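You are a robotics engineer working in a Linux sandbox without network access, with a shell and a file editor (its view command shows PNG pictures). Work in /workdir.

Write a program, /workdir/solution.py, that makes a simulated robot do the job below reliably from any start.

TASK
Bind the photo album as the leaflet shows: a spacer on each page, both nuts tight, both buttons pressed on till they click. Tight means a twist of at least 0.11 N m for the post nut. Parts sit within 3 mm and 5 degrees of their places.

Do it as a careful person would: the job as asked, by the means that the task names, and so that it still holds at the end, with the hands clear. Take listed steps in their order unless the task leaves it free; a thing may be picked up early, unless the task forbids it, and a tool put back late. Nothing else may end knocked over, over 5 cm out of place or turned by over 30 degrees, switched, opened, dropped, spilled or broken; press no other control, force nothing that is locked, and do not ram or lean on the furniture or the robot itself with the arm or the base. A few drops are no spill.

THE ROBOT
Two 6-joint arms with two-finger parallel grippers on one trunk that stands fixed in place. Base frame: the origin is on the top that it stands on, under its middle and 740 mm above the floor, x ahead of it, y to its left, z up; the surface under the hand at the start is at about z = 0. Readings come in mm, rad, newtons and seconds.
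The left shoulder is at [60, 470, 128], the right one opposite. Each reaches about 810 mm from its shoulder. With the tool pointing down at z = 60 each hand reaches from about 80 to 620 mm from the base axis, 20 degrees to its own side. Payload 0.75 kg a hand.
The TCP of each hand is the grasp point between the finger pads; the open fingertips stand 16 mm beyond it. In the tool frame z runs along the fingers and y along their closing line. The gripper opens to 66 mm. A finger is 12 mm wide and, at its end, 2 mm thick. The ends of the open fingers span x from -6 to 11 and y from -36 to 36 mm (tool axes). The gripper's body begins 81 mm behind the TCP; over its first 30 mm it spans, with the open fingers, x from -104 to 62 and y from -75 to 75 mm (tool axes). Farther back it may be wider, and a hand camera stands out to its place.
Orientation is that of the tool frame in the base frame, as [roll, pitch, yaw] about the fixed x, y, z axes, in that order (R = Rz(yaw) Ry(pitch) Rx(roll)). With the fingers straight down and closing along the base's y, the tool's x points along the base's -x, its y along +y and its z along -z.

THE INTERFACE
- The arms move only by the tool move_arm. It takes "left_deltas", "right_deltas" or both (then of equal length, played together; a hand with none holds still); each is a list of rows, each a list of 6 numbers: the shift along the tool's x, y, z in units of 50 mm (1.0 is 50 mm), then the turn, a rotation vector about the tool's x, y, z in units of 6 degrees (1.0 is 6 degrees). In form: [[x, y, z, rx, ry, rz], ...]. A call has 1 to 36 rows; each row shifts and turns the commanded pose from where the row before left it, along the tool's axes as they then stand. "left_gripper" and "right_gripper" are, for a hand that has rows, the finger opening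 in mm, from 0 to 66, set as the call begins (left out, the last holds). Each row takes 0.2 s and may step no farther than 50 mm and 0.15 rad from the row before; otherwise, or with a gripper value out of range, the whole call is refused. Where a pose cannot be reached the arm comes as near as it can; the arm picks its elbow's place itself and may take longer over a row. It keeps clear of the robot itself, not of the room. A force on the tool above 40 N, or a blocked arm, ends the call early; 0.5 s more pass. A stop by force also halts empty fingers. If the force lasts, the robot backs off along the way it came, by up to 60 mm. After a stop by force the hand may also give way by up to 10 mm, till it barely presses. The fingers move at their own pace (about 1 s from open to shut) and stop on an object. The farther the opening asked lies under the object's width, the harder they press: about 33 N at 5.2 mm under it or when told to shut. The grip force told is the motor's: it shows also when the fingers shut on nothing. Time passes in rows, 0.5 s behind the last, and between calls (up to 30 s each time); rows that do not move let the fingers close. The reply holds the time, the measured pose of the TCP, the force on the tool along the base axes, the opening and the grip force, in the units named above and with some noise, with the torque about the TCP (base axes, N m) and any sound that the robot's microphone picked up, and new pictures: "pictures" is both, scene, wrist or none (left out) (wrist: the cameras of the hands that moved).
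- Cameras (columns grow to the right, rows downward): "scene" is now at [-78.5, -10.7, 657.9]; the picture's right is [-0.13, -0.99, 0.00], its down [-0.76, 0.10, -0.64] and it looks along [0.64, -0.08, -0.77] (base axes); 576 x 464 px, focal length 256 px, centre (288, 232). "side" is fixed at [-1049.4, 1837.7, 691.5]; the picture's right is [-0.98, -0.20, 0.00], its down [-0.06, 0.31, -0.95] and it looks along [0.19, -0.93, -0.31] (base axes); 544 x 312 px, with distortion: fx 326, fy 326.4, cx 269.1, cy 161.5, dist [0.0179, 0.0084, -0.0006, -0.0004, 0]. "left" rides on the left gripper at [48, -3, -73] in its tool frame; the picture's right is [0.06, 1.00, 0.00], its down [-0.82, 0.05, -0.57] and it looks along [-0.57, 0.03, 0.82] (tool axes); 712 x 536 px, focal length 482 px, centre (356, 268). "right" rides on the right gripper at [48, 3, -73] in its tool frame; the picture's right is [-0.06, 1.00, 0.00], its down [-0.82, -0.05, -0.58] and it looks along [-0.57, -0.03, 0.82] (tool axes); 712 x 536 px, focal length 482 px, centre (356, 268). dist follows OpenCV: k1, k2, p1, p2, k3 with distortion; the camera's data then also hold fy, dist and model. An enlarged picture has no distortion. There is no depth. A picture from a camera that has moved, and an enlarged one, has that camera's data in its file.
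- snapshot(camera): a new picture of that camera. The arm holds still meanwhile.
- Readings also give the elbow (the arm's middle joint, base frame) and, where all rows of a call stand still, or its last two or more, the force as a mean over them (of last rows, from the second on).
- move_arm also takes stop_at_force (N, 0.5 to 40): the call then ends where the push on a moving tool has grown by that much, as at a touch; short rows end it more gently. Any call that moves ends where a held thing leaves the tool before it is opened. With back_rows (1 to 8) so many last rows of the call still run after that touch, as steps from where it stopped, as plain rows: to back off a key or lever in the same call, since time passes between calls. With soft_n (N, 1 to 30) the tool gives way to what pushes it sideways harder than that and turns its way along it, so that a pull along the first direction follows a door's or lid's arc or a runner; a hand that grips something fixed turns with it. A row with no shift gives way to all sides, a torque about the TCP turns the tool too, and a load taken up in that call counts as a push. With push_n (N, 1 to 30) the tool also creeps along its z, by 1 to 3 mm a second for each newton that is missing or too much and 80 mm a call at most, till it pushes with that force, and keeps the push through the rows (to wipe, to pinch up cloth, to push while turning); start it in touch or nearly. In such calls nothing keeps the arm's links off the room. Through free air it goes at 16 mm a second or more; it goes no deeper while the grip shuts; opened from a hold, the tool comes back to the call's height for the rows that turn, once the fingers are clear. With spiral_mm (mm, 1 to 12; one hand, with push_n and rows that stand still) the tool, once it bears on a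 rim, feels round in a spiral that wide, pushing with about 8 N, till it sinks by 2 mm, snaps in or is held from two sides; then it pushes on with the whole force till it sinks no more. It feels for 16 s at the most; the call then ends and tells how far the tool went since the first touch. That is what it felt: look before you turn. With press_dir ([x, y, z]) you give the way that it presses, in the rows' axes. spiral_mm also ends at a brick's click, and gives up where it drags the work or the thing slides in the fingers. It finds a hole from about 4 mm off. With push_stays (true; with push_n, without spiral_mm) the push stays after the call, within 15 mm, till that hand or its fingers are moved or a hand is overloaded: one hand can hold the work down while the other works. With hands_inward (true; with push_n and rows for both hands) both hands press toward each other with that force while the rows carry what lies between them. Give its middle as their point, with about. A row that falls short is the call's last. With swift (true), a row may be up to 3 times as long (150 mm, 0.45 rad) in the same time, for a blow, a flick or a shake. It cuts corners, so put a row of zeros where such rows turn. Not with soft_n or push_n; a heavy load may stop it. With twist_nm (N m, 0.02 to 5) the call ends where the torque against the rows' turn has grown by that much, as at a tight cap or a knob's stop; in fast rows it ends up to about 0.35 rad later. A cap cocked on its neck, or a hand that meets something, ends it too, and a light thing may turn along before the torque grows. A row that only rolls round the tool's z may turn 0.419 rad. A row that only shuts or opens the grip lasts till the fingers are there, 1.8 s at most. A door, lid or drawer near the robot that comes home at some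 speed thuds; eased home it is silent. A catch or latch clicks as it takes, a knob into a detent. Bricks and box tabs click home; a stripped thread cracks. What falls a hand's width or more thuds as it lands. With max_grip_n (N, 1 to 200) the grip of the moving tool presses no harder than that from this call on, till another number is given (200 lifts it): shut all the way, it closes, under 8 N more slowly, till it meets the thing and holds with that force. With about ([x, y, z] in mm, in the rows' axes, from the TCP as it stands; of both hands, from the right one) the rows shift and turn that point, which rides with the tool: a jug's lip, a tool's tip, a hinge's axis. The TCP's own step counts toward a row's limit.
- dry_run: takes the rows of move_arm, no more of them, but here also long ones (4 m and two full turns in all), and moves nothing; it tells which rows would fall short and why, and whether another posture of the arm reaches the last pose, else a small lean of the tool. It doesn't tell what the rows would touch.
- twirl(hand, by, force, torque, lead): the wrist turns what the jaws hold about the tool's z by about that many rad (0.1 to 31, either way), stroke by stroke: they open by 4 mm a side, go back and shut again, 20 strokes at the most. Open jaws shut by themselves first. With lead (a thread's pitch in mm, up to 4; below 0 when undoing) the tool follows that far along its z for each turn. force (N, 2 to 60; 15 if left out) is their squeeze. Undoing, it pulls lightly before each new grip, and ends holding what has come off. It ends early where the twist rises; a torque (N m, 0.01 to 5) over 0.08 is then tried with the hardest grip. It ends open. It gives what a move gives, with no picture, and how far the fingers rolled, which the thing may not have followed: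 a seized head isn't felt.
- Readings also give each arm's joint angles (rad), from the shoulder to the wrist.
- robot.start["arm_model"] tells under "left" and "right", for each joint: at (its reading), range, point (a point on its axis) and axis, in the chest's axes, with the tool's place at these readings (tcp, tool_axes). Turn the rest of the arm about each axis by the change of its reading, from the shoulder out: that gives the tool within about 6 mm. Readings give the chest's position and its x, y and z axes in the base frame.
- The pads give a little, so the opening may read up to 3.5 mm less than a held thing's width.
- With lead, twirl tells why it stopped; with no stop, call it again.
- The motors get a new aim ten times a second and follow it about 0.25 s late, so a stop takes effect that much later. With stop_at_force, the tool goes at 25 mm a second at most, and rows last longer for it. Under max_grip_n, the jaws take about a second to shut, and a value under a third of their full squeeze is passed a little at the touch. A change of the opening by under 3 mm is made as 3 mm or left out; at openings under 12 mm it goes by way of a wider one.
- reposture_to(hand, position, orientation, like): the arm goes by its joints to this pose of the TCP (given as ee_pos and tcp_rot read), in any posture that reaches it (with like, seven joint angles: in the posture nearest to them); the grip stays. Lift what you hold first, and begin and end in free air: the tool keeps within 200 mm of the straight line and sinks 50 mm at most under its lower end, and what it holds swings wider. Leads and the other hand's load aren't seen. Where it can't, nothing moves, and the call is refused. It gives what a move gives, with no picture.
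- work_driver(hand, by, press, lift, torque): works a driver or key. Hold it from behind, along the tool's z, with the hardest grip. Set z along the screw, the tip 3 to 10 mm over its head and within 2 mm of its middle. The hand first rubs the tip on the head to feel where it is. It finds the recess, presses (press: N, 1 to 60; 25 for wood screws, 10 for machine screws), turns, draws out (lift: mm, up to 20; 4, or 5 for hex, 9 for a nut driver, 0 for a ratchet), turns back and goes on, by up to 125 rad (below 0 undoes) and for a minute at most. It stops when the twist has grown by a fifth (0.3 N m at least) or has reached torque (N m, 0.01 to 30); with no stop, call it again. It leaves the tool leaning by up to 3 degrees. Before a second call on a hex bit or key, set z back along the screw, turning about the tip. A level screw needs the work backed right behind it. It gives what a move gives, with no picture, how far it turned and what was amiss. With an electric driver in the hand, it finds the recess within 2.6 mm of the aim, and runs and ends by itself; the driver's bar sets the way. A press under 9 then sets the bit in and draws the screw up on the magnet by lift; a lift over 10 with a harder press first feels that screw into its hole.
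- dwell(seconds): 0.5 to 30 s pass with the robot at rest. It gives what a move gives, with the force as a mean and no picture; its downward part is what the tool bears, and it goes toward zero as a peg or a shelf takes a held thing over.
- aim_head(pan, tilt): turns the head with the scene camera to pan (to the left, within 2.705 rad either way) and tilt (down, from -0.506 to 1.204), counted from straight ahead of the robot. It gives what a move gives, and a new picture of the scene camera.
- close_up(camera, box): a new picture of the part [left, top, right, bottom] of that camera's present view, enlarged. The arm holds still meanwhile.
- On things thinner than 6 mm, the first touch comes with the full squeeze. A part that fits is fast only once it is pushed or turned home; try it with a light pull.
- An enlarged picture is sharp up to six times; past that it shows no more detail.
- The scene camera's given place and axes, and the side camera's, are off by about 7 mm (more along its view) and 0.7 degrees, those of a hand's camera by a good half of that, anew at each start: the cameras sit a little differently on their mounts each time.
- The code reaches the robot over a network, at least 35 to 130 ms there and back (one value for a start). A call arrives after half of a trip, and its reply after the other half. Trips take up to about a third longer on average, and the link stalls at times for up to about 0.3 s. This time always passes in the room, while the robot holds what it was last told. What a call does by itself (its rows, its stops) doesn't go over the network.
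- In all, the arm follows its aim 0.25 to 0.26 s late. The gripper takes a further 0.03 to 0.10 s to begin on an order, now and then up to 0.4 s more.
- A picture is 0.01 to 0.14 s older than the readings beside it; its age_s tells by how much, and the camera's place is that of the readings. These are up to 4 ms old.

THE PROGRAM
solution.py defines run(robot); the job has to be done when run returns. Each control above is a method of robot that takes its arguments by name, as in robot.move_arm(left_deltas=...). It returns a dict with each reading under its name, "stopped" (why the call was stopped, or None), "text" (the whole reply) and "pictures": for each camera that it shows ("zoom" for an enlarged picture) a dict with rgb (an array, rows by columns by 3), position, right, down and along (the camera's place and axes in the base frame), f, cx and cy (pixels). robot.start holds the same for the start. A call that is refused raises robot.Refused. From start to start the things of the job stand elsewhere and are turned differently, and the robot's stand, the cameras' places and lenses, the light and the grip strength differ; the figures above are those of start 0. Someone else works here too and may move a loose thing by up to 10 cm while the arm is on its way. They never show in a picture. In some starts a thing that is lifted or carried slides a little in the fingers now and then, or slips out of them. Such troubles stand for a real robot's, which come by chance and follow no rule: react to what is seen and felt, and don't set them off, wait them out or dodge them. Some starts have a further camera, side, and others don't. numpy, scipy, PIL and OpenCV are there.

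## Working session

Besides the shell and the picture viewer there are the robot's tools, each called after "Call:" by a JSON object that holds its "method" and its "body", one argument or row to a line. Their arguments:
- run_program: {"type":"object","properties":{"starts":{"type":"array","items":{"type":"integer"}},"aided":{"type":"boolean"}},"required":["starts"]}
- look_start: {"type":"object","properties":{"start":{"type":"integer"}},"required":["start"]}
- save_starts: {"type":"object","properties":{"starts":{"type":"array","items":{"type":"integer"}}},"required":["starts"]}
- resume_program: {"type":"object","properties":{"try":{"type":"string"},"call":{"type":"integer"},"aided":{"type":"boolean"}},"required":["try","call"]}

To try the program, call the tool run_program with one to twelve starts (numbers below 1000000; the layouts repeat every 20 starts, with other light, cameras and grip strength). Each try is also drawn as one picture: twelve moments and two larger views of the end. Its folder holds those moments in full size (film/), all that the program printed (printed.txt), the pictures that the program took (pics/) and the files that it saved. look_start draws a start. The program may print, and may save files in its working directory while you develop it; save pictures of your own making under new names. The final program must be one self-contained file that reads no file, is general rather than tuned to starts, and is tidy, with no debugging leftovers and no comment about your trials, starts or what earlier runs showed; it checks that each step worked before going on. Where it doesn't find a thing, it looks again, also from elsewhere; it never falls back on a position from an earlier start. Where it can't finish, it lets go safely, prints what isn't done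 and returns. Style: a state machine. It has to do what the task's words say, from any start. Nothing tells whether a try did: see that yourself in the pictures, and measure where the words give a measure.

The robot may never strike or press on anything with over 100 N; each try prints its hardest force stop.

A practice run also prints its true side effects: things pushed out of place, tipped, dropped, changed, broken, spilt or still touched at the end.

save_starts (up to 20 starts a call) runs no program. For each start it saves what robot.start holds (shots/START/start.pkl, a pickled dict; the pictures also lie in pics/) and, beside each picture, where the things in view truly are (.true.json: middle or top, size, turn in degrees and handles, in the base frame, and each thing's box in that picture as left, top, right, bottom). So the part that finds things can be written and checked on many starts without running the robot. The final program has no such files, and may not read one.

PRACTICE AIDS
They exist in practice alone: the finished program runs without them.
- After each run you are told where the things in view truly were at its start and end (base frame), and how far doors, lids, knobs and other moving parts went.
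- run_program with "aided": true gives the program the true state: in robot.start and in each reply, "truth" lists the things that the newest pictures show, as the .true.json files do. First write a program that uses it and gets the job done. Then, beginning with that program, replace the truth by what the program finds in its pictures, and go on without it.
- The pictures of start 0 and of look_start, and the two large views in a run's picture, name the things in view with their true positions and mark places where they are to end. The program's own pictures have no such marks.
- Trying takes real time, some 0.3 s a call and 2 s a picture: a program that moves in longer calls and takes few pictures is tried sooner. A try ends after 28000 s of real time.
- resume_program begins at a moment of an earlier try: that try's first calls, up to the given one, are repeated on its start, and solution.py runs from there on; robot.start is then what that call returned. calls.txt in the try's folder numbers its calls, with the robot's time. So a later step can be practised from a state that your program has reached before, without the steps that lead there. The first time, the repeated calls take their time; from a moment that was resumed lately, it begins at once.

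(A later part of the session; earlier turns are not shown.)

```bash
cd /workdir; cat src/50_arm.py
```

```text
# ---------------------------------------------------------------- one arm

PLAY = np.array([4.5, 12.0, 7.0, 2.5, 1.5, 3.5]) * 1e-3     # half of each joint's dead band from friction
PAD = np.array([2.5, 0.0, 16.0])    # between the fingertips, in the tool frame
OPEN = 66.0
WRIST = 200.0       # from the wrist's middle to the TCP
SAFE_Z = 110.0      # at this height the hand clears all that lies on the table
STIFFNESS = 135e3   # N mm for each rad by which shoulder or elbow lags
STILL = np.zeros(6)
ROW_UNITS = np.repeat([50, 6 * DEG], 3)
FINGER = np.array([(-3, -0.5, 17.5), (10, -0.5, 17.5), (10, 3, 17.5), (-6, 0, -2), (13, 0, -2), (-24, 4.5, -50),
                   (27, 4, -50), (27, 45, -40), (-24, 70, -55)])    # a finger's hull, from its pad
HAND = np.array(list(itertools.product(np.linspace(-104, 62, 6), np.linspace(-75, 75, 6), (-78, -112)))
                + [(x, y, -z) for x, y in ((35, 0), (-35, 0), (0, 35), (0, -35)) for z in (150, 190, 230)])


def steps_along(poses):
    return np.array([step_between(a, b) for a, b in zip(poses, poses[1:])])


def in_rows(step, pace):
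    """The step cut into equal rows that shift by no more than pace."""
    count = int(norm(step[:3]) / pace) + 1
    return [step / count] * count


class Arm:
    """Moves one hand to true poses, against the lag and friction of its joints."""

    def __init__(self, robot, hand):
        self.robot, self.hand = robot, hand
        self.side = 1 if hand == 'left' else -1
        self.chain = Chain(robot.start, hand)
        self.foot = self.chain.points[0]
        self.clicks = 0
        self.drags = []         # N m that the wrist has taken to roll in free air
        self.take(robot.start)
        self.command = self.read_pose
        self.calibration = Calibration(self.chain, inv(self.read_pose) @ camera_pose(robot.start['pictures'][hand]))
        self.bias, self.cast, self.parked = np.zeros(6), np.zeros(3), False

    def take(self, reply):
        """Takes the readings of a reply."""
        self.reply = reply
        rotation = Rotation.from_euler('xyz', reply[self.hand + '_tcp_rot']).as_matrix()
        self.read_pose = pose_of(reply[self.hand + '_ee_pos'], rotation)
        coarse = np.array(reply[self.hand + '_joint angles'])[JOINTS]
        fine = self.chain.inverse(self.read_pose, coarse)
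        self.angles = coarse if fine is None else fine
        self.width, self.squeeze = reply[self.hand + '_gripper_width'], reply[self.hand + '_gripper_force']
        self.force, self.torque = np.array(reply[self.hand + '_wrist_force']), reply[self.hand + '_wrist_torque'][2]
        self.clicks += any(sound in str(reply.get('heard')) for sound in ('snap', 'click'))

    @property
    def pose(self):
        return self.calibration.tool(self.angles)

    @property
    def twist(self):
        """How far the tool can roll forward before its wrist stands in the middle."""
        return self.side * self.angles[5]

    def holds(self, width):
        return self.squeeze > 3 and -4.5 < self.width - width < 0.6

    def bearing(self, pose):
        return np.arctan2(pose[1, 3] - self.foot[1], pose[0, 3] - self.foot[0])

    def distance(self, pose):
        return norm(pose[:2, 3] - self.foot[:2])

    def twist_at(self, pose):
        return wrapped(yaw_of(pose) - self.bearing(pose) - np.pi)

    def upright(self, position, twist=0.0):
        """The pose with the fingers straight down at this position; untwisted, the camera looks outward."""
        return pointing_down(position, self.bearing(pose_of(position)) + np.pi + twist)

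    def around(self, bearing, distance, z, lean=0.0):
        """A pose told from the arm's foot; the bearing counts toward the arm's own side."""
        way = self.side * bearing
        return self.upright(np.r_[self.foot[:2] + distance * np.array([np.cos(way), np.sin(way)]), z]) @ turn(y=lean)

    def angles_for(self, goal):
        """The readings at which the tool is truly at the goal; None if it is out of easy reach."""
        seed = np.array([-self.side * self.bearing(goal), 0.4, 1.3, 0, 1.44, self.side * self.twist_at(goal)])
        angles = self.chain.inverse(goal, seed, self.calibration.forward)
        margin = np.array([0.1, 0.05, 0.22, 0.1, 0.08, 0.12])
        low, high = self.chain.limits[:, 0] + margin, self.chain.limits[:, 1] - margin
        return angles if angles is not None and np.all((low < angles) & (angles < high)) else None

    def reaches(self, goal):
        return self.angles_for(goal) is not None

    def raised(self, pose, z=SAFE_Z):
        """The pose brought up to the height z, or as far toward it as the arm reaches."""
        poses = (shift(z=rise) @ pose for rise in np.arange(z - pose[2, 3], 0, -8))
        return next((pose for pose in poses if self.reaches(pose)), pose)

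    def waypoints(self, start, end, count):
        """Poses from start to end that swing round the arm's foot, with the wrist inside its range."""
        def polar(pose):
            twist = rotvec_of(inv(self.upright(pose[:3, 3])) @ pose)
            return np.r_[self.side * self.bearing(pose), self.distance(pose), pose[2, 3], twist]

        a, b = polar(start), polar(end)
        shares = np.arange(count + 1) / count
        shares = 0.5 * shares + 0.25 * (1 - np.cos(np.pi * shares))
        return [self.around(*point[:3]) @ turn(*point[3:]) for point in a + shares[:, None] * (b - a)]

    def clears(self, *goals):
        """Whether the hand can go through these poses without meeting the robot's own body."""
        poses = [self.command]
        for goal in goals:
            angles = self.angles_for(goal)
            if angles is None:
                return False
            poses += self.waypoints(poses[-1], self.chain.forward(angles)[0], 6)[1:]
        reply = self.robot.dry_run(**{self.hand + '_deltas': (steps_along(poses) / ROW_UNITS).tolist()})
        return 'fall short' not in reply['text']

    def play(self, steps, grip=None, **options):
        """Plays steps of the commanded pose and keeps track of it; tells why the robot stopped early, or None."""
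        self.parked = False
        if grip is not None:
            options[self.hand + '_gripper'] = float(np.clip(grip, 0, OPEN))
        pivot = shift(*options.get('about', ()))
        for first in range(0, len(steps), 36):
            part = np.asarray(steps[first:first + 36], float)
            self.take(self.robot.move_arm(**{self.hand + '_deltas': (part / ROW_UNITS).tolist()}, **options))
            if self.reply['stopped'] or 'out of reach' in self.reply['text']:
                self.command, self.bias = self.read_pose, np.zeros(6)
                return self.reply['stopped'] or 'out of reach'
            for step in part:
                self.command = self.command @ pivot @ step_pose(step) @ inv(pivot)
        if 'push_n' in options:
            self.command = self.command @ shift(z=step_between(self.command, self.read_pose)[2] + 8)
        return None

    def glide(self, goal, pace=40.0, rest=0, **options):
        """Goes straight to the goal through free air, and learns from where the joints come to rest."""
        before, angles = self.angles, self.angles_for(goal)
        if angles is None:
            raise OutOfReach(self.hand)
        way = np.sign(angles - before) * (abs(angles - before) > 6e-4)
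        aim = angles + self.bias + 0.85 * way * PLAY
        for count in itertools.count(1):
            steps = steps_along(self.waypoints(self.command, self.chain.forward(aim)[0], count))
            if norm(steps[:, :3], axis=1).max() <= pace and norm(steps[:, 3:], axis=1).max() <= 0.145:
                break
        stopped = self.play(list(steps) + [STILL] * rest, **options)
        if stopped:
            raise OutOfReach(self.hand) if stopped == 'out of reach' else Setback(stopped)
        lag = aim - self.angles
        moved = way * (self.angles - before) > 1.5e-3
        self.bias += 0.6 * moved * (lag - way * PLAY - self.bias)
        self.bias += 0.8 * (np.clip(self.bias, lag - PLAY, lag + PLAY) - self.bias)

    def move(self, goal, grip=None, **options):
        """Goes to the goal; by way of the safe height, unless it is close by."""
        if apart(self.pose, goal) > 25 or abs(self.twist_at(goal) - self.twist) > 0.4:
            if self.pose[2, 3] < SAFE_Z - 25:
                self.glide(self.raised(self.pose), pace=25)
            if goal[2, 3] < SAFE_Z - 25:
                self.glide(self.raised(goal), grip=grip)
                options.setdefault('pace', 20)
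        self.glide(goal, grip=grip, **options)

    def park(self):
        if not self.parked:
            self.move(pointing_down((250, self.side * 330, 190), np.pi))
            self.parked = True

    def sink(self, goal, point, depth, loose):
        """One step of a steady descent, which also steers the point of the tool to within loose of its place.

        The wrist does the steering, so that no big joint has to reverse.
        """
        lever = self.pose[:3, :3] @ (point + WRIST * UP)
        yaw = UP * np.clip(0.9 * wrapped(yaw_of(goal) - yaw_of(self.pose)), -0.05, 0.05)
        amiss = -self.offset(goal, point)[:2]
        amiss *= 0.9 * np.clip(norm(amiss) - loose, 0, 6) / max(norm(amiss), 1e-6)
        swing = yaw + np.cross(UP, np.r_[amiss, 0] - np.cross(yaw, lever)) / lever[2]
        wrist = pose_of(apply(self.command, (0, 0, -WRIST)))
        end = shift(z=-depth) @ wrist @ turn(*swing) @ inv(wrist) @ self.command
        count = max(1, round(depth / 3.5))
        stopped = self.play([step_between(self.command, end) / count] * count)
        if stopped:
            raise Setback(stopped)

    def descend(self, goal, point, slack, force=5.0, loose=0.0):
        """Comes down on the goal until the point is within slack of its height, or is held up with the force."""
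        height = self.offset(goal, point)[2]
        for _ in range(20):
            if height < slack:
                break
            self.sink(goal, point, np.clip(height / 2.5, 3.0, 7.0), loose)
            before, height = height, self.offset(goal, point)[2]
            D('    sink', self.offset(goal, point), self.force)  #D
            if self.force[2] > force + 5 * (before - height > 1):
                break

    def relief(self):
        """The step that takes up the lag of shoulder and elbow, so that both begin to lift the tool together."""
        pose, points, axes = self.chain.forward(self.angles)
        levers = np.cross(axes, apply(pose, (0, 0, -WRIST)) - points)[:3]
        lifting = np.sign(np.linalg.lstsq(levers.T, UP, rcond=None)[0])
        change = np.r_[0, (lifting * PLAY[:3] + levers @ self.force / STIFFNESS)[1:], 0, 0.004, 0]
        return step_between(pose, self.chain.forward(self.angles + np.clip(change, -0.06, 0.06))[0])

    def withdraw(self, height, grip=None):
        """Lifts the tool straight out of a touch, until it has risen by the height."""
        end = self.pose[2, 3] + height
        up = np.r_[self.command[2, :3], 0, 0, 0]
        steps = [STILL] * (grip is not None) + in_rows(self.relief(), 30)
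        D('    rise from', self.pose[:3, 3], end, self.force, fmt(self.relief()))  #D
        for _ in range(6):
            self.play(steps + in_rows(up * max(end + 2 - self.pose[2, 3], 0), 12), grip)
            D('    rise', self.pose[:3, 3], self.force)  #D
            if self.pose[2, 3] > end - 1:
                break
            steps, grip = [], None

    def roll(self, angle, pace=0.41, **options):
        """Turns the tool about its z; tells why the robot stopped early, or None."""
        count = int(abs(angle) / pace) + 1
        return self.play([(0, 0, 0, 0, 0, angle / count)] * count, **options)

    def grip(self, opening):
        self.play([STILL] * 4, opening)

    def offset(self, goal, points):
        """How points of the tool frame lie from their places at the goal."""
        return apply(self.pose, points) - apply(goal, points)

    def look(self, goal=None, **options):
        """A view from the goal, or from as near to it as the arm comes."""
        try:
            if goal is None:
                self.play([STILL] * 2, pictures='wrist', **options)
            else:
                self.move(goal, rest=2, pictures='wrist', **options)
        except OutOfReach:
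            self.play([STILL] * 2, pictures='wrist')
        if self.hand not in (self.reply.get('pictures') or {}):
            self.take(self.robot.snapshot(camera=self.hand))
        view = View(self.reply['pictures'][self.hand], self.calibration.camera(self.angles), self.cast)
        for side in (1, -1):
            view.hide(apply(self.pose, (FINGER + (0, self.width / 2, 0)) * (1, side, 1)))
        return view
```

```bash
cd /workdir; cat src/60_scout.py
```

```text
# ---------------------------------------------------------------- the leaflet

@dataclass
class Part:
    name: str
    shape: Shape
    colour: str
    seat: np.ndarray            # where it belongs, in the back cover's frame
    home: np.ndarray = None     # where it was first seen
    place: np.ndarray = None    # where it was last seen or put
    fast: bool = False          # whether it has been turned tight or has clicked
    pushes: int = 0             # how often the fingertips have pushed it down
    misses: tuple = ()          # the tool's poses at which it could not be taken


def leaflet():
    """The parts in the order in which the leaflet mounts them."""
    parts, top = [], 0.0
    for colour in PAGE_COLOURS:
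        parts.append(Part('the %s page' % colour, PAGE, colour, shift(z=top + PAGE.height)))
        top += PAGE.height + SPACER.height
        parts.append(Part('the spacer on the %s page' % colour, SPACER, 'kraft', shift(0, HOLE_Y, top)))
    top += COVER.height
    parts.append(Part('the front cover', COVER, 'teal', shift(z=top)))
    for name, end in (('left', -1), ('right', 1)):
        parts.append(Part('the %s nut' % name, NUT, 'brass', shift(end * HOLE_X, HOLE_Y, top + NUT.height)))
    for colour, end in (('red', -1), ('yellow', 1)):
        parts.append(Part('the %s button' % colour, BUTTON, colour, shift(end * STUD_X, STUD_Y, top + BUTTON.height)))
    return parts


# ---------------------------------------------------------------- finding things

TABLE = np.array([[20.0, -560.0], [510.0, 560.0]])      # corners of the part of the table that is searched
# Views of the back cover: along it, across it and above it, then the tool's turns about x, y and z in degrees.
CALIBRATION_VIEWS = ((90, 0, 125, 0, 0, 0), (95, -10, 135, 0, 0, 40), (95, 0, 110, 0, -17, 0),
                     (85, -25, 135, 0, 17, 0), (90, 0, 115, 17, 0, 0), (90, 0, 115, -17, 0, 0),
                     (60, -45, 150, 0, 0, 90), (90, 10, 135, 0, 0, -35), (70, 10, 85, 0, 0, 0))
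# Views of the table: distance from the arm's foot, height, lean and bearings, the last two in degrees.
SWEEP = ((390, 250, 10, (-68, -45, -22, 0)), (260, 290, 15, (-15, -50, -85)), (200, 240, 30, (-100, -60, -20, 15)))
SHEET_GRIPS = (48, 48, 26, 56)      # from a sheet's middle; its rack stands in between
LEAFLET_X = 150.0       # from the album's middle to the foot of the leaflet, which leans back behind it


class Scout:
    """Keeps the two arms out of each other's way, and finds the album and the loose parts."""

    def __init__(self, robot):
        self.robot = robot
        self.arms = [Arm(robot, hand) for hand in ('left', 'right')]
        self.album = None       # the pose of the back cover
        self.views = []         # the last sweep of the table
        self.bare = None        # the hue of the bare table
        self.vacated = []       # outlines and poses in that sweep that have been dealt with
        self.mounted = []

    def use(self, arm):
        """Gives the work to this arm; the other one goes out of its way."""
        if arm is not self.arm:
            self.arm.park()
            arm.take(self.arm.reply)
            self.arm = arm
        return arm

    def end_of(self, arm):
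        """The end of the album that is nearer to the arm, as the sign of its x."""
        return 1 if apply(inv(self.album), arm.foot)[0] > 0 else -1

    def arm_for(self, part):
        """The arm that mounts a nut or a button."""
        return min(self.arms, key=lambda arm: arm.distance(self.album @ part.seat))

    @property
    def leaflet_place(self):
        return pose_of(self.album[:3, 3] + (LEAFLET_X + LEAFLET.length / 2 - 5, 0, 0))

    def roomy(self, pose):
        """Whether the hand's body, at this pose, keeps clear of the head's pole, the album and the leaflet."""
        body = apply(pose, HAND)
        pole = norm(body[:, :2], axis=1) < 55
        album = (BACK.beyond(self.album, body) < 25) & (body[:, 2] < POST_Z + 15)
        return not np.any(pole | album | (LEAFLET.beyond(self.leaflet_place, body - body[:, 2:] * (0.55, 0, 0)) < 0))

    def along(self, arm, pose, position):
        """A tool pose at the position in a sheet's frame, from which the camera looks along the sheet."""
        end = self.end_of(arm)
        return pose @ pointing_down(np.multiply(position, (end, 1, 1)), 0 if end > 0 else np.pi)

    def sheet_grasp(self, arm, part, pose):
        """The fingers take a sheet by its long edges and reach a little under it; after a miss, at another place."""
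        tilt = np.cross(UP, pose[:3, 2])
        excess = tilt * np.clip(1 - 0.3 / max(norm(tilt), 1e-6), 0, 1)
        flatter = pose_of(pose[:3, 3], rotation_of(-excess) @ pose[:3, :3])
        x = SHEET_GRIPS[len(part.misses) % len(SHEET_GRIPS)]
        return self.along(arm, flatter, (x, 0, PAD[2] - part.shape.height - 3.5))

    # ------------------------------------------------------------ the album

    def views_of_the_middle(self):
        """Views that may show the album, each with the spread of its camera's errors."""
        for arm in self.arms:
            self.use(arm).park()
        picture = self.robot.aim_head(pan=0.0, tilt=0.9)['pictures']['scene']
        yield View(picture, camera_pose(picture)), spread(5, 0.1, 0.05, 5)
        for arm in self.arms[::-1]:
            for bearing in (-56, -46, -66):
                yield self.use(arm).look(arm.around(bearing * DEG, 450, 170), grip=OPEN), spread(10, 10, 6, 6)

    def find_album(self):
        for view, sigma in self.views_of_the_middle():
            guesses = propose([view], BACK, 'white', (180, -200), (500, 200), BACK_Z, ALL_ROUND[:36] - np.pi, 3)
            fit = best_fit([view], BACK, 'white', guesses, sigma, 8)
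            D('album', fit.support, fit.count, fit.pose[:3, 3], yaw_of(fit.pose) / DEG)  #D
            if fit.sure(0.8, 55):
                self.album = level(np.r_[fit.pose[:2, 3], BACK_Z], yaw_of(fit.pose))
                return
        raise Setback('the back cover is not to be seen')

    def calibrate_arm(self, arm):
        """Learns the arm's errors from views of the back cover; gives the last view."""
        records, casts, album = [], [], self.album
        for *position, x, y, z in CALIBRATION_VIEWS:
            goal = self.along(arm, album, position) @ turn(z=-arm.side * z * DEG) @ turn(x * DEG, y * DEG)
            view = self.use(arm).look(goal, grip=OPEN)
            guesses = propose([view], BACK, 'white', album[:2, 3] - 60, album[:2, 3] + 60, BACK_Z,
                              yaw_of(album) + np.arange(-9, 10, 3) * DEG, 2)
            fit = best_fit([view], BACK, 'white', guesses, spread(10, 10, 6, 6), 4 if len(records) > 2 else 12)
            D(arm.hand, 'back', fit.support, fit.count, fmt(step_between(album, fit.pose)))  #D
            if fit.sure(0.75, 55):
                covariance = inv(fit.information + 1e-6 * np.eye(6)) + np.diag(spread(0.06, 0.06, 0.04, 0.04) ** 2)
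                records.append((arm.angles, inv(view.pose) @ fit.pose, np.linalg.cholesky(inv(covariance)).T))
                casts.append(view.tone_at(apply(fit.pose, BACK.face)) - tone(COLOURS['white']))
                arm.calibration.fit(records, album)
        if len(records) >= 5:
            records = [record for record, misfit in zip(records, arm.calibration.fit(records, album)) if misfit < 12]
        if len(records) < 5:
            raise Setback('the views of the back cover do not agree')
        misfit = arm.calibration.fit(records, album)  #D
        D('calib', misfit, np.degrees(arm.calibration.numbers[:6]), arm.calibration.numbers[16:19], np.median(casts, 0))  #D
        arm.calibration.fit(records, album)
        arm.cast = np.median(casts, 0) * (1, 1, 0)
        view.pose = arm.calibration.camera(arm.angles)
        return view

    def face_posts(self, views):
        """Turns the album's frame so that the posts stand at its positive y."""
        def strangeness(album):
            posts = [apply(album, [(x, HOLE_Y, z) for z in range(14, 36, 2)]) for x in (-HOLE_X, HOLE_X)]
            tones = [view.tone_at(post) for view in views for post in posts]
            return np.mean([1.0 if seen is None else norm((seen - tone(COLOURS['brass']))[:2]) for seen in tones])

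        D('posts', strangeness(self.album), strangeness(self.album @ turn(z=np.pi)))  #D
        self.album = min((self.album, self.album @ turn(z=np.pi)), key=strangeness)

    def follow_album(self, part, pose, share):
        """Moves the album's frame toward where a mounted sheet is seen."""
        step = step_between(self.album, levelled(pose) @ inv(part.seat))
        self.album = self.album @ step_pose(share * step * (1, 1, 0, 0, 0, 1))

    def sight_album(self, view, reach):
        """Takes the album's place anew from its topmost leaf, if the view shows that within reach of its old place."""
        leaves = [done for done in self.mounted if done.shape in (PAGE, COVER)]
        top = leaves[-1] if leaves else Part('the back cover', BACK, 'white', np.eye(4))
        pose = self.album @ top.seat
        for done in self.mounted:
            if done.seat[2, 3] > top.seat[2, 3]:
                view.hide(apply(self.album @ done.seat, done.shape.points))
        guesses = [pose] + propose([view], top.shape, top.colour, pose[:2, 3] - reach, pose[:2, 3] + reach, pose[2, 3],
                                   yaw_of(pose) + np.linspace(-1, 1, 21) * reach / 200)
        fit = best_fit([view], top.shape, top.colour, guesses, spread(2, 0.5, 0.3, 1), 3)
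        D('album', fit.support, fit.count, fit.keys, fmt(step_between(pose, fit.pose)))  #D
        if fit.sure(0.7, 20 if reach < 10 else 55) and (top.shape is BACK or fit.colour == top.colour):
            self.follow_album(top, fit.pose, 1.0)

    # ------------------------------------------------------------ the loose parts

    def sweep(self, offset=0.0):
        """Looks over the whole table with both hands."""
        self.views, self.vacated = [], [(BACK, self.album), (LEAFLET, self.leaflet_place)]
        for arm in sorted(self.arms, key=lambda arm: arm is not self.arm):
            for distance, z, lean, bearings in SWEEP:
                for bearing in bearings:
                    goal = arm.around((bearing - offset) * DEG, distance, z, lean * DEG)
                    self.views.append(self.use(arm).look(goal, grip=OPEN))
        grid = np.stack(np.meshgrid(*(np.arange(low, high, 10) for low, high in TABLE.T), [0]), -1)[:, :, 0]
        self.bare = commonest(hues_at(self.views, grid))

    def swept_places(self, part):
        shape = part.shape
        z = shape.height + (2 if shape.round else RACK_Z)
        return propose(self.views, shape, part.colour, *TABLE, z, shape.yaws, 3, 0.25, self.vacated)

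    def places_around(self, part, place):
        """Looks round a place from which the part has gone."""
        shape, arm = part.shape, self.use(min(self.arms, key=lambda arm: arm.distance(place)))
        distance, bearing = np.clip(arm.distance(place) - 30, 200, 390), arm.side * arm.bearing(place)
        views = [arm.look(arm.around(bearing + side / distance, distance, 230, 15 * DEG), grip=OPEN)
                 for side in (-90, 0, 90)]
        low, high = np.clip([place[:2, 3] - 150, place[:2, 3] + 150], TABLE[0] - 80, TABLE[1] + 80)
        for z in (2, COVER_Z) if shape.round else (RACK_Z, 2, COVER_Z):
            ignored = [(done.shape, self.album @ done.seat) for done in self.mounted if done.shape.round or z < COVER_Z]
            ignored.append((LEAFLET, self.leaflet_place))
            yield from propose(views, shape, part.colour, low, high, z + shape.height, shape.yaws, 2, 0.25, ignored)

    def places(self, part):
        """Where the part may lie, the likeliest place first; looks farther afield as the places run out."""
        if part.place is not None:
            if apart(part.place, self.album) > 100:
                yield part.place
            yield from self.places_around(part, part.place)
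        for offset in (None, 0, 12):
            if offset is not None:
                self.sweep(offset)
            for rank, place in enumerate(self.swept_places(part)):
                self.vacated.append((part.shape, place))
                yield place
                if rank == 0 and offset is None:
                    yield from self.places_around(part, place)

    def find(self, part):
        """Finds the part and leaves the arm that is to take it above it; gives the views from there."""
        for place in self.places(part):
            fit, views = (self.examine_round if part.shape.round else self.examine_sheet)(part, place)
            D('examine', part.name, place[:3, 3], '->', fit.support, fit.count, fit.keys, fit.colour, fit.pose[:3, 3], tilt_of(fit.pose) / DEG, yaw_of(fit.pose) / DEG)  #D
            taken = [self.album @ done.seat for done in self.mounted if done.shape is part.shape]
            mounted = any(norm((fit.pose - seat)[:3, 3]) < (12.5 if part.shape.round else 4.5) for seat in taken)
            if views and not mounted:
                leans = tilt_of(fit.pose) > (8 if part.shape.round else 2) * DEG
                part.place = fit.pose if leans else levelled(fit.pose)
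                part.home = part.place if part.home is None else part.home
                return views
        return []

    @staticmethod
    def believes(part, fit):
        if part.shape.round:
            return fit.sure(0.7, 25)
        return fit.sure(0.65, 40) and fit.keys > 0.3 and fit.colour == part.colour

    def examine_sheet(self, part, place):
        """Gives the sighting and, if that is the part, the views of it."""
        shape = part.shape
        options = [(arm, pose, self.sheet_grasp(arm, part, pose)) for arm in self.arms
                   for pose in [levelled(place)] + [levelled(place) @ turn(z=np.pi)] * (shape is SPACER)]
        options = [(arm.distance(grasp) + 60 * abs(arm.twist_at(grasp)), arm, pose, grasp)
                   for arm, pose, grasp in options if arm.reaches(grasp) and arm.reaches(shift(z=40) @ grasp)]
        if not options:
            return Sighting(place), []
        _, arm, place, grasp = min(options, key=lambda option: option[0])
        view = self.use(arm).look(arm.raised(grasp, max(grasp[2, 3] + 75, 100)) @ shift(8), grip=OPEN)
        flat = [guess for z in (place[2, 3], BOARD_Z + shape.height, shape.height)
                for guess in propose([view], shape, part.colour, place[:2, 3] - 14, place[:2, 3] + 14, z,
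                                     yaw_of(place) + np.arange(-8, 9, 2) * DEG)]
        rolls = (25, -25, 50, -50) if shape is SPACER else (9, -9, 18, -18)
        tilts = [turn(x=roll * DEG) for roll in rolls] + [turn(y=pitch * DEG) for pitch in (5, -5, 11, -11, 18, -18)]
        leaning = [guess @ tilt for guess in flat[:2] for tilt in tilts]
        fit = best_fit([view], shape, part.colour, flat + leaning, spread(3, 5, 3, 3), 4)
        if self.believes(part, fit):
            view = arm.look(shift(z=28) @ self.sheet_grasp(arm, part, fit.pose), grip=shape.width + 12)
            fit = fit_shape([view], shape, part.colour, fit.pose, spread(2, 1, 0.5, 1), 2)
        return fit, [view] if self.believes(part, fit) else []

    def examine_round(self, part, place):
        """Looks from both sides and from above, since one view does not tell how the thing leans."""
        shape, arm = part.shape, self.arm_for(part)
        if arm.distance(place) > 530:
            arm = min(self.arms, key=lambda arm: arm.distance(place))
        goals = []
        for lean, height in ((0.6, 115), (-0.6, 115), (0, 90)):
            options = [arm.upright(place[:3, 3]) @ turn(share * lean, away) @ shift(z=-height)
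                       for share, away in ((1, 0), (0.7, -0.2), (0.3, -0.3))]
            goals += [goal for goal in options if arm.reaches(goal) and self.roomy(goal)][:1]
        if len(goals) < 2:
            return Sighting(place), []
        views = [self.use(arm).look(goal, grip=OPEN) for goal in goals]
        fit = fit_round(views, shape, part.colour, place)
        return fit, views if fit.sure(0.65, 60) and fit.keys > 0.45 else []

    def free_spot(self):
        """A bare spot on the table that both hands reach, as the working hand sees it now."""
        spots = np.array([(x, y, 0) for x in np.arange(self.album[0, 3] - 130, 145, -15) for y in (0, -25, 25)])
        arm, middle = self.arm, pose_of(spots.mean(0))
        view = arm.look(arm.around(arm.side * arm.bearing(middle), arm.distance(middle) - 50, 230))
        disc = [(radius * np.cos(way), radius * np.sin(way), 0) for radius in range(0, 46, 5) for way in ALL_ROUND[::3]]
        stretch = np.array([max(each.distance(pose_of(spot)) for each in self.arms) for spot in spots])
        cost = clutter(hues_at([view], spots[:, None] + disc), self.bare) + 0.002 * np.maximum(stretch - 505, 0)
        D('spot', cost, spots[cost.argmin()])  #D
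        return spots[cost.argmin()]
```

```bash
cd /workdir; cat src/70_binder.py
```

```text
# ---------------------------------------------------------------- the job

class State(Enum):
    CALIBRATE = auto()      # find the album and learn the arms' errors from it
    SURVEY = auto()         # look over the table
    LOCATE = auto()         # find the part whose turn it is
    PICK = auto()
    SET_DOWN = auto()       # lay it down again, for the other hand or for a better grip
    THREAD = auto()         # bring it onto its posts or its stud
    LOWER = auto()          # slide a sheet down the posts and let go
    RUN_DOWN = auto()       # turn a nut until it bears
    TIGHTEN = auto()
    PRESS = auto()          # press a held button on
    PUSH = auto()           # push down with the fingertips what stands too high
    CHECK = auto()          # look whether the part is where it belongs
    RECOVER = auto()
    FINISH = auto()
    DONE = auto()


MOST_SETBACKS = 8           # for one part
STROKE = 2.75               # the wrist turns a nut from this twist to its opposite
TIGHT = 0.11                # N m
TORQUES = (0.17, 0.17, 0.16, 0.15)      # at which the last turns of a nut aim, to leave a margin
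# Ways in which a sheet may have slid in the fingers, and a nut or a button.
SHEET_SLIDES = [shift(x, 0, z) @ turn(y=pitch * DEG) for pitch, z in ((0, 0), (4, 0), (-4, 0), (0, -4), (9, 0), (-9, 0))
                for x in (0, 7, -7)]
ROUND_SLIDES = [shift(x, 0, z) for z in (0, -4, 4) for x in (0, 4, -4)]


class Binder(Scout):
    """The state machine: each state is a method of its name that gives the next state."""

    def __init__(self, robot):
        super().__init__(robot)
        self.todo = leaflet()
        self.held = None        # the part's pose in the tool frame, while it is carried
        self.close_views = []   # of the part, before it is taken
        self.offered = False    # whether it has been brought to its seat since it was last found
        self.setbacks = 0

    @property
    def part(self):
        return self.todo[0]

    @property
    def seat(self):
        return self.album @ self.part.seat

    @property
    def tips(self):
        """The height of the posts or the stud that the part goes on."""
        return STUD_Z if self.part.shape is BUTTON else POST_Z

    def run(self):
        state = State.CALIBRATE
        while state is not State.DONE:
            D('==', state.name, self.part.name if self.todo else '', 'clock', self.arm.reply['clock'])  #D
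            try:
                state = getattr(self, state.name.lower())()
            except (Setback, self.robot.Refused) as setback:
                print('%s, %s: %s' % (self.part.name, state.name.lower(), setback))
                D('SETBACK', setback)  #D
                self.setbacks += 1
                state = State.RECOVER if self.setbacks <= MOST_SETBACKS + 2 else State.FINISH

    def calibrate(self):
        self.find_album()
        self.face_posts([self.calibrate_arm(arm) for arm in self.arms[::-1]])
        return State.SURVEY

    def survey(self):
        self.sweep()
        return State.LOCATE

    def locate(self):
        self.close_views = self.find(self.part) if self.setbacks <= MOST_SETBACKS else []
        if not self.close_views:
            return State.FINISH
        self.offered = self.is_on(self.part.place)
        self.setbacks += self.offered
        return State.CHECK if self.offered else State.PICK

    def is_on(self, pose):
        """Whether the part, at this pose, is on its posts or its stud."""
        offsets = apply(pose, self.part.shape.holes) - apply(self.seat, self.part.shape.holes)
        tips = self.tips - self.seat[2, 3] + self.part.shape.height
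        return norm(offsets[:, :2], axis=1).max() < 3.5 and -3 < offsets[:, 2].max() < tips - 1

    # ------------------------------------------------------------ taking and carrying

    def clutter_beside(self, yaws):
        """For each yaw of the tool, how much the ground under the open fingers differs from that under the part."""
        shape, place = self.part.shape, self.part.place
        bottom = max(place[2, 3] - shape.height, 0)
        patch = [(x, side * (shape.width / 2 + y), 4)
                 for x in range(-9, 10, 3) for y in range(4, 13, 2) for side in (1, -1)]
        for view in self.close_views:
            view.hide(apply(place, shape.points * (1.15, 1.15, 1)))
        hues = hues_at(self.close_views, np.array([apply(level((*place[:2, 3], bottom), yaw), patch) for yaw in yaws]))
        return np.maximum(clutter(hues, self.bare if bottom < BOARD_Z / 2 else commonest(hues)) - 0.05, 0)

    def round_grasp(self):
        """The best tool pose for a nut or a button: the fingers come down on bare ground and clear the robot."""
        arm, part = self.arm, self.part
        shape, place, tilt = part.shape, part.place, tilt_of(part.place)
        hub = apply(place, (0, 0, -5 if shape is NUT else -2))
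        inward = arm.bearing(place) + np.pi
        if tilt > 160 * DEG:
            options = [(inward + twist, lean * DEG) for lean in (30, 0) for twist in np.arange(-2.7, 2.8, 0.3)]
        elif tilt > 8 * DEG:
            way = np.arctan2(place[1, 2], place[0, 2])
            options = [(way + flip, sign * lean) for flip, sign in ((0, -1), (np.pi, 1))
                       for lean in (min(tilt, 20 * DEG), 0, -15 * DEG)]
        else:
            options = [(inward + twist, 0) for twist in np.arange(-2.7, 2.8, 0.3)]
            options += [(inward + twist, lean * DEG) for lean in (15, 22, 30) for twist in np.arange(-1.2, 1.3, 0.3)]
        grasps = [pointing_down(hub, yaw) @ turn(y=lean) @ shift(*(3.5 * UP - PAD)) for yaw, lean in options]
        ground = apply(place, shape.points)[:, 2].min()
        grasps = [shift(z=max(ground - 1.5 - apply(grasp, FINGER[:2])[:, 2].min(), 0)) @ grasp for grasp in grasps]
        costs = 6 * self.clutter_beside([yaw for yaw, _ in options]) * (abs(np.sin(tilt)) < 0.14)
        for index, grasp in enumerate(grasps):
            costs[index] += 2 * (not self.roomy(grasp))
            costs[index] += 0.02 * abs(arm.twist_at(grasp)) + 1.5 * (np.pi - tilt_of(inv(place) @ grasp))
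            costs[index] += 0.3 * sum(norm(step_between(miss, grasp)[3:] * (4, 4, 1)) < 0.7 for miss in part.misses)
        for index in np.argsort(costs):
            beyond = shift(12 * np.cos(inward), 12 * np.sin(inward), -8) @ grasps[index]
            if arm.reaches(grasps[index]) and arm.clears(arm.raised(beyond), beyond):
                D('grasp', costs, index, np.degrees(options[index]))  #D
                return grasps[index]
        raise OutOfReach(arm.hand)

    def approach_round(self):
        """Brings the open fingers close over a nut or a button and looks once more; gives the grasp."""
        arm, part, grasp = self.arm, self.part, self.round_grasp()
        part.misses += (grasp,)
        arm.move(arm.raised(grasp), grip=part.shape.width + 14)
        view = arm.look(shift(z=24) @ grasp, pace=20)
        fit = fit_shape([view], part.shape, part.colour, part.place, spread(2, 0.5, 1, 1), 3)
        D('last look', fit.support, fit.count, fmt(step_between(part.place, fit.pose)))  #D
        if not fit.sure(0.4, 12) or apart(fit.pose, part.place) > 3.5:
            raise Setback('it is no longer there')
        return grasp

    def pick(self):
        arm, part, shape = self.arm, self.part, self.part.shape
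        if shape.round:
            slack = {NUT: 6.3, BUTTON: 3.3}[shape] if part.misses else 2.5      # after a miss, a shallow grip will do
            grasp = self.approach_round()
        else:
            slack, grasp = shape.height + 3.2, self.sheet_grasp(arm, part, part.place)
            part.misses += (grasp,)
        arm.descend(grasp, PAD, 1.2)
        D('down', arm.offset(grasp, PAD), arm.force)  #D
        if arm.offset(grasp, PAD)[2] > slack:
            raise Setback('the fingers do not come down beside it')
        arm.grip(shape.width - (4.5 if shape.round else 3.5))
        D('shut', arm.width, arm.squeeze, arm.offset(grasp, PAD))  #D
        if not arm.holds(shape.width):
            raise Setback('the fingers have not taken it')
        self.held, part.misses = inv(arm.pose) @ part.place, ()
        if shape.round:
            slant = np.arctan2(-self.held[0, 2], -self.held[2, 2])
            self.held = shift(self.held[0, 3], 0, self.held[2, 3]) @ turn(y=slant) @ pointing_down((0, 0, 0), 0)
        arm.withdraw(20)
        if not arm.holds(shape.width):
            raise Setback('it has left the fingers')
        arm.glide(arm.raised(grasp), pace=25)
        self.setbacks += self.askew
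        return State.SET_DOWN if self.askew or (shape.round and arm is not self.arm_for(part)) else State.THREAD

    @property
    def askew(self):
        """Whether the part leans too much in the fingers to be mounted."""
        return np.pi - tilt_of(self.held) > (6 if self.part.shape.round else 8) * DEG

    def inspect_held(self, goal=None):
        """Sees how the part sits in the fingers, from the goal if one is given; gives the view."""
        arm, part, shape = self.arm, self.part, self.part.shape
        view = arm.look(goal, pace=12) if goal is not None else arm.look()
        if not arm.holds(shape.width):
            raise Setback('it has left the fingers')
        guess = arm.pose @ self.held
        if shape.round:
            guesses = [guess @ slide for slide in ROUND_SLIDES]
            fit = best_fit([view], shape, part.colour, guesses, spread(2, 2, 0.3, 1), 2.5)
            fit.pose = pose_of(fit.pose[:3, 3], guess[:3, :3])
        else:
            pivot = shift(*apply(inv(self.held), PAD))
            guesses = [guess @ pivot @ slide @ inv(pivot) for slide in SHEET_SLIDES]
            fit = best_fit([view], shape, part.colour, guesses, spread(3, 2, 3, 2), 3)
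        D('held', fit.support, fit.count, fit.keys, fmt(step_between(guess, fit.pose)), arm.width, arm.squeeze)  #D
        if not (fit.sure(0.55, 15) if shape.round else fit.sure(0.55, 35) and fit.keys > 0.2):
            raise Setback('it is not seen in the fingers')
        self.held = inv(arm.pose) @ fit.pose
        view.hide(apply(fit.pose, shape.points))
        return view

    def set_down(self):
        """A sheet goes back to where it lay; a nut or a button between the hands, as upright as the hand can lean."""
        arm, part, shape = self.arm, self.part, self.part.shape
        middle = apply(self.held, (0, 0, -shape.height / 2))
        if shape.round:
            spot = self.free_spot()
            lean = np.clip(np.arctan2(self.held[0, 2], -self.held[2, 2]), -48 * DEG, 35 * DEG)
            goals = [arm.upright(spot, twist) @ turn(y=share * lean) @ shift(*-middle)
                     for share in (1, 0.7, 0) for twist in (0, 2.7, -2.7, 1.5, -1.5)]
            goals = [shift(z=-apply(goal @ self.held, shape.points)[:, 2].min()) @ goal for goal in goals]
            goal = next((goal for goal in goals
                         if self.roomy(goal) and arm.reaches(goal) and arm.reaches(shift(z=50) @ goal)), goals[-5])
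            part.place = level(spot + UP * shape.height)
        else:
            part.place = part.home if arm.reaches(part.home @ inv(self.held)) else levelled(part.place)
            goal = part.place @ inv(self.held)
        arm.move(arm.raised(goal))
        arm.move(shift(z=24) @ goal, pace=20)
        arm.descend(goal, middle, 0.5)
        D('set', arm.offset(goal, middle), arm.force, tilt_of(arm.pose) / DEG, tilt_of(arm.pose @ self.held) / DEG, arm.twist)  #D
        self.let_go(30)
        return State.LOCATE

    def let_go(self, rise):
        self.held = None
        self.arm.withdraw(rise, self.part.shape.width + 13)

    # ------------------------------------------------------------ mounting

    def thread(self):
        arm, part, shape = self.arm, self.part, self.part.shape
        if shape.round:
            arm.move(self.along(arm, self.album, (62, part.seat[1, 3] / 2, 105)))
            self.sight_album(self.inspect_held(), 4)
        on_tips = shift(z=self.tips + shape.height - self.seat[2, 3]) @ self.seat
        if shape.round:
            ways = [on_tips @ turn(z=way + np.pi / 2 * (shape is BUTTON)) for way in (0, np.pi)]
            on_tips = min(ways, key=lambda pose: abs(arm.twist_at(pose)))
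        arm.move(shift(z=36) @ on_tips @ inv(self.held))
        arm.clicks = 0
        for _ in range(7):
            before = apply(self.held, shape.holes)
            self.inspect_held(shift(z=17) @ on_tips @ inv(self.held))
            if self.askew:
                self.setbacks += 1
                return State.SET_DOWN
            if abs(apply(self.held, shape.holes) - before).max() < 3 and self.feel_on(on_tips):
                return {NUT: State.RUN_DOWN, BUTTON: State.PRESS}.get(shape, State.LOWER)
        raise Setback('it does not go on')

    def feel_on(self, on_tips):
        """Lowers the held part past the tips and tells whether it has gone on; if not, lifts it off again.

        While only one hole of a sheet is on, the sheet is swung a little about that one.
        """
        arm, shape = self.arm, self.part.shape
        self.offered, pivot = True, shape.holes.mean(0)
        for depth, swing in ((3.0, 0), (6.0, 0.5), (9.0, -0.5)):
            goal = on_tips @ shift(*pivot) @ turn(z=swing * DEG) @ shift(*-pivot) @ inv(self.held)
            arm.descend(shift(z=-depth - 1) @ goal, apply(self.held, pivot), 1.0)
            self.inspect_held()
            offsets = apply(arm.pose @ self.held, shape.holes) - apply(on_tips, shape.holes)
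            on = ((offsets[:, 2] < -2) | (arm.clicks > 0)) & (norm(offsets[:, :2], axis=1) < 3)
            D('  holes', offsets.ravel(), on, arm.force)  #D
            if on.all():
                return True
            if not on.any() or arm.force[2] > 9:
                break
            pivot = shape.holes[on.argmax()]
        D('STALL')  #D
        arm.withdraw(4 - min(offsets[:, 2].min(), 0))
        return False

    def lower(self):
        arm, shape = self.arm, self.part.shape
        goal, middle = self.seat @ inv(self.held), apply(self.held, shape.holes.mean(0))
        clearance = 5.5 if shape is SPACER else 2.5     # the fingertips stay above the pile and its photos
        goal = shift(z=max(0, self.seat[2, 3] - shape.height + clearance - apply(goal, PAD)[2])) @ goal
        arm.descend(goal, middle, 2.0, force=8, loose=0.7)
        D('lowered', arm.offset(goal, middle), arm.force)  #D
        self.part.place = self.seat
        self.let_go(25)
        return State.CHECK

    def grip_nut(self):
        """Lets go of the nut, rolls the wrist back above it and grips it hard again."""
        arm, clear = self.arm, POST_Z + 11
        self.part.place, self.held = self.seat, None
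        for attempt in range(4):
            arm.withdraw(max(clear - apply(arm.pose, PAD)[2], 0), NUT.width + 18)
            if attempt == 0:
                arm.roll(arm.twist - STROKE - 0.05)
                arm.drags.append(abs(arm.torque))
            goal = pointing_down(np.r_[self.seat[:2, 3], COVER_Z + 5.5], yaw_of(arm.pose)) @ shift(*-PAD)
            if norm(arm.offset(goal, PAD)[:2]) > 3 or tilt_of(inv(goal) @ arm.pose) > 1.5 * DEG:
                arm.glide(shift(z=clear + 3 - apply(goal, PAD)[2]) @ goal)
            arm.descend(goal, PAD, 1.5)
            offset = arm.offset(goal, PAD)
            D('  regrip', offset, tilt_of(inv(goal) @ arm.pose) / DEG, arm.force)  #D
            if norm(offset[:2]) < 2 and -3.5 < offset[2] < 2:
                arm.grip(0)
                if not arm.holds(NUT.width):
                    raise Setback('the fingers have not taken it')
                return
        raise Setback('the fingers do not come down beside it')

    def turn_nut(self, angle, pace, torque):
        """Turns the nut with a light push; tells whether it has resisted with that torque."""
        stopped = self.arm.roll(angle, pace, twist_nm=torque, push_n=3, about=[PAD[0], 0, 0])
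        D('  turned', self.arm.twist, torque, self.arm.reply[self.arm.hand + '_wrist_torque'], self.arm.width, self.arm.squeeze, apply(self.arm.pose, PAD) - self.seat[:3, 3])  #D
        if stopped and 'torque' not in stopped:
            raise Setback(stopped)
        return bool(stopped)

    def run_down(self):
        for _ in range(12):
            self.grip_nut()
            if self.turn_nut(self.arm.twist + STROKE, 0.3, TIGHT):
                return State.TIGHTEN
        raise Setback('it turns and turns')

    def tighten(self):
        """Slow turns from fresh grips measure the twist like a torque wrench, up to where the fingers slip."""
        arm, twists = self.arm, []
        for torque in TORQUES:
            self.grip_nut()
            twists.append(torque if self.turn_nut(0.7, 0.05, torque) else arm.torque - np.median(arm.drags))
            D('  twist', twists[-1], torque, np.median(arm.drags))  #D
            if twists[-1] == torque or twists[-1] > 0.2:
                break
        else:
            if np.mean(twists) < 0.06:
                raise Setback('it still runs free')
        self.part.fast = True
        self.let_go(20)
        return State.CHECK

    def press_until_click(self, grip):
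        for force in (14, 26):
            if not self.arm.clicks:
                self.arm.play([STILL] * 10, grip, push_n=force)
                D('  pressed', force, apply(self.arm.pose, PAD) - self.seat[:3, 3], self.arm.reply[self.arm.hand + '_wrist_force'], self.arm.clicks)  #D
        self.part.fast = self.part.fast or self.arm.clicks > 0

    def press(self):
        self.held, self.part.place = None, self.seat
        self.press_until_click(0)
        self.let_go(20)
        return State.CHECK

    def push(self):
        part, shape = self.part, self.part.shape
        ends = apply(part.place, shape.holes)
        spot = ends.mean(0) + 0.75 * (ends[ends[:, 2].argmax()] - ends.mean(0))
        arm = self.use(min(self.arms, key=lambda arm: arm.distance(pose_of(spot))))
        yaw = yaw_of(self.along(arm, self.album, (0, 0, 0)))
        goal = pointing_down(np.r_[spot[:2], self.seat[2, 3]], yaw) @ shift(*-PAD)
        part.pushes += 1
        arm.move(shift(z=part.place[2, 3] - self.seat[2, 3] + 22) @ goal, grip=0)
        arm.descend(goal, PAD, 1.5, force=8)
        if shape is BUTTON:
            self.press_until_click(None)
        arm.withdraw(25)
        return State.CHECK

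    # ------------------------------------------------------------ checking

    def sight_seat(self):
        """The part as it is seen on its posts or its stud, or None."""
        part, shape = self.part, self.part.shape
        arm = self.use(self.arm_for(part)) if shape.round else self.arm
        if shape.round:
            guesses, sigma = [shift(z=z) @ self.seat for z in (0, 4)], spread(1, 3, 0.5, 1)
            positions = [(abs(part.seat[0, 3]) + 12, part.seat[1, 3], z) for z in (72, 95)]
        else:
            spine = shift(*shape.holes.mean(0))
            heights, sigma = np.arange(0, POST_Z - self.seat[2, 3] + 5, 6), spread(2, 3, 3, 1)
            guesses = [shift(z=z) @ self.seat @ spine @ turn(roll * DEG, pitch * DEG) @ inv(spine)
                       for roll in (0, 10, 20) for z in heights for pitch in (0, 4, -4)]
            positions = [(x, part.seat[1, 3], z + part.seat[2, 3]) for x, z in ((63, 88), (80, 115))]
        for position in positions:
            view = arm.look(self.along(arm, self.album, position), grip=OPEN)
            fit = best_fit([view], shape, part.colour, guesses, sigma, 3)
            D('seat', fit.support, fit.count, fit.keys, fit.colour, fmt(step_between(self.seat, fit.pose)))  #D
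            if self.believes(part, fit) and self.is_on(fit.pose):
                return fit.pose
        self.sight_album(view, 100)
        return None

    def check(self):
        part, shape = self.part, self.part.shape
        if self.setbacks > MOST_SETBACKS:
            return State.FINISH
        pose = self.sight_seat()
        if pose is None and not part.fast:
            self.setbacks += 1
            return State.LOCATE
        part.place = pose = self.seat if pose is None else pose
        high = (apply(pose, shape.holes) - apply(self.seat, shape.holes))[:, 2].max()
        if shape is NUT and (not part.fast or high > 2):
            self.setbacks += 1
            return State.RUN_DOWN
        if part.pushes < 2 and (not part.fast if shape is BUTTON else high > 4):
            return State.PUSH
        if shape is BUTTON and not part.fast and high > 1:
            raise Setback('it has not clicked')
        if not shape.round:
            self.follow_album(part, pose, 0.5)
        self.mounted.append(self.todo.pop(0))
        self.setbacks, self.offered = 0, False
        return State.LOCATE if self.todo else State.FINISH

    def recover(self):
        arm, part = self.arm, self.part
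        if not self.views:
            return State.CALIBRATE
        if self.held is not None:
            if arm.holds(part.shape.width):
                arm.withdraw(max(POST_Z + 25 - apply(arm.pose, PAD)[2], 0))
                return State.SET_DOWN
            lost = arm.pose @ self.held
            part.place = level(np.r_[lost[:2, 3], BOARD_Z + part.shape.height], yaw_of(lost))
        self.held = None
        arm.withdraw(25, max(arm.width, part.shape.width) + 10)
        return State.CHECK if self.offered else State.LOCATE

    def finish(self):
        """Lets go of what is still held and takes both hands away."""
        arm = self.arm
        try:
            if self.held is not None and arm.holds(self.part.shape.width):
                arm.descend(shift(z=-arm.pose[2, 3]) @ arm.pose, PAD, 0.0)
            if arm.squeeze > 3:
                arm.grip(arm.width + 14)
                arm.withdraw(30)
            for each in sorted(self.arms, key=lambda each: each is not arm):
                self.use(each).park()
        except (Setback, self.robot.Refused) as setback:
            print('The hands may not be clear: %s' % setback)
        print('Not done: %s.' % ', '.join(part.name for part in self.todo) if self.todo else 'The album is bound.')
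        return State.DONE


def run(robot):
    Binder(robot).run()
```

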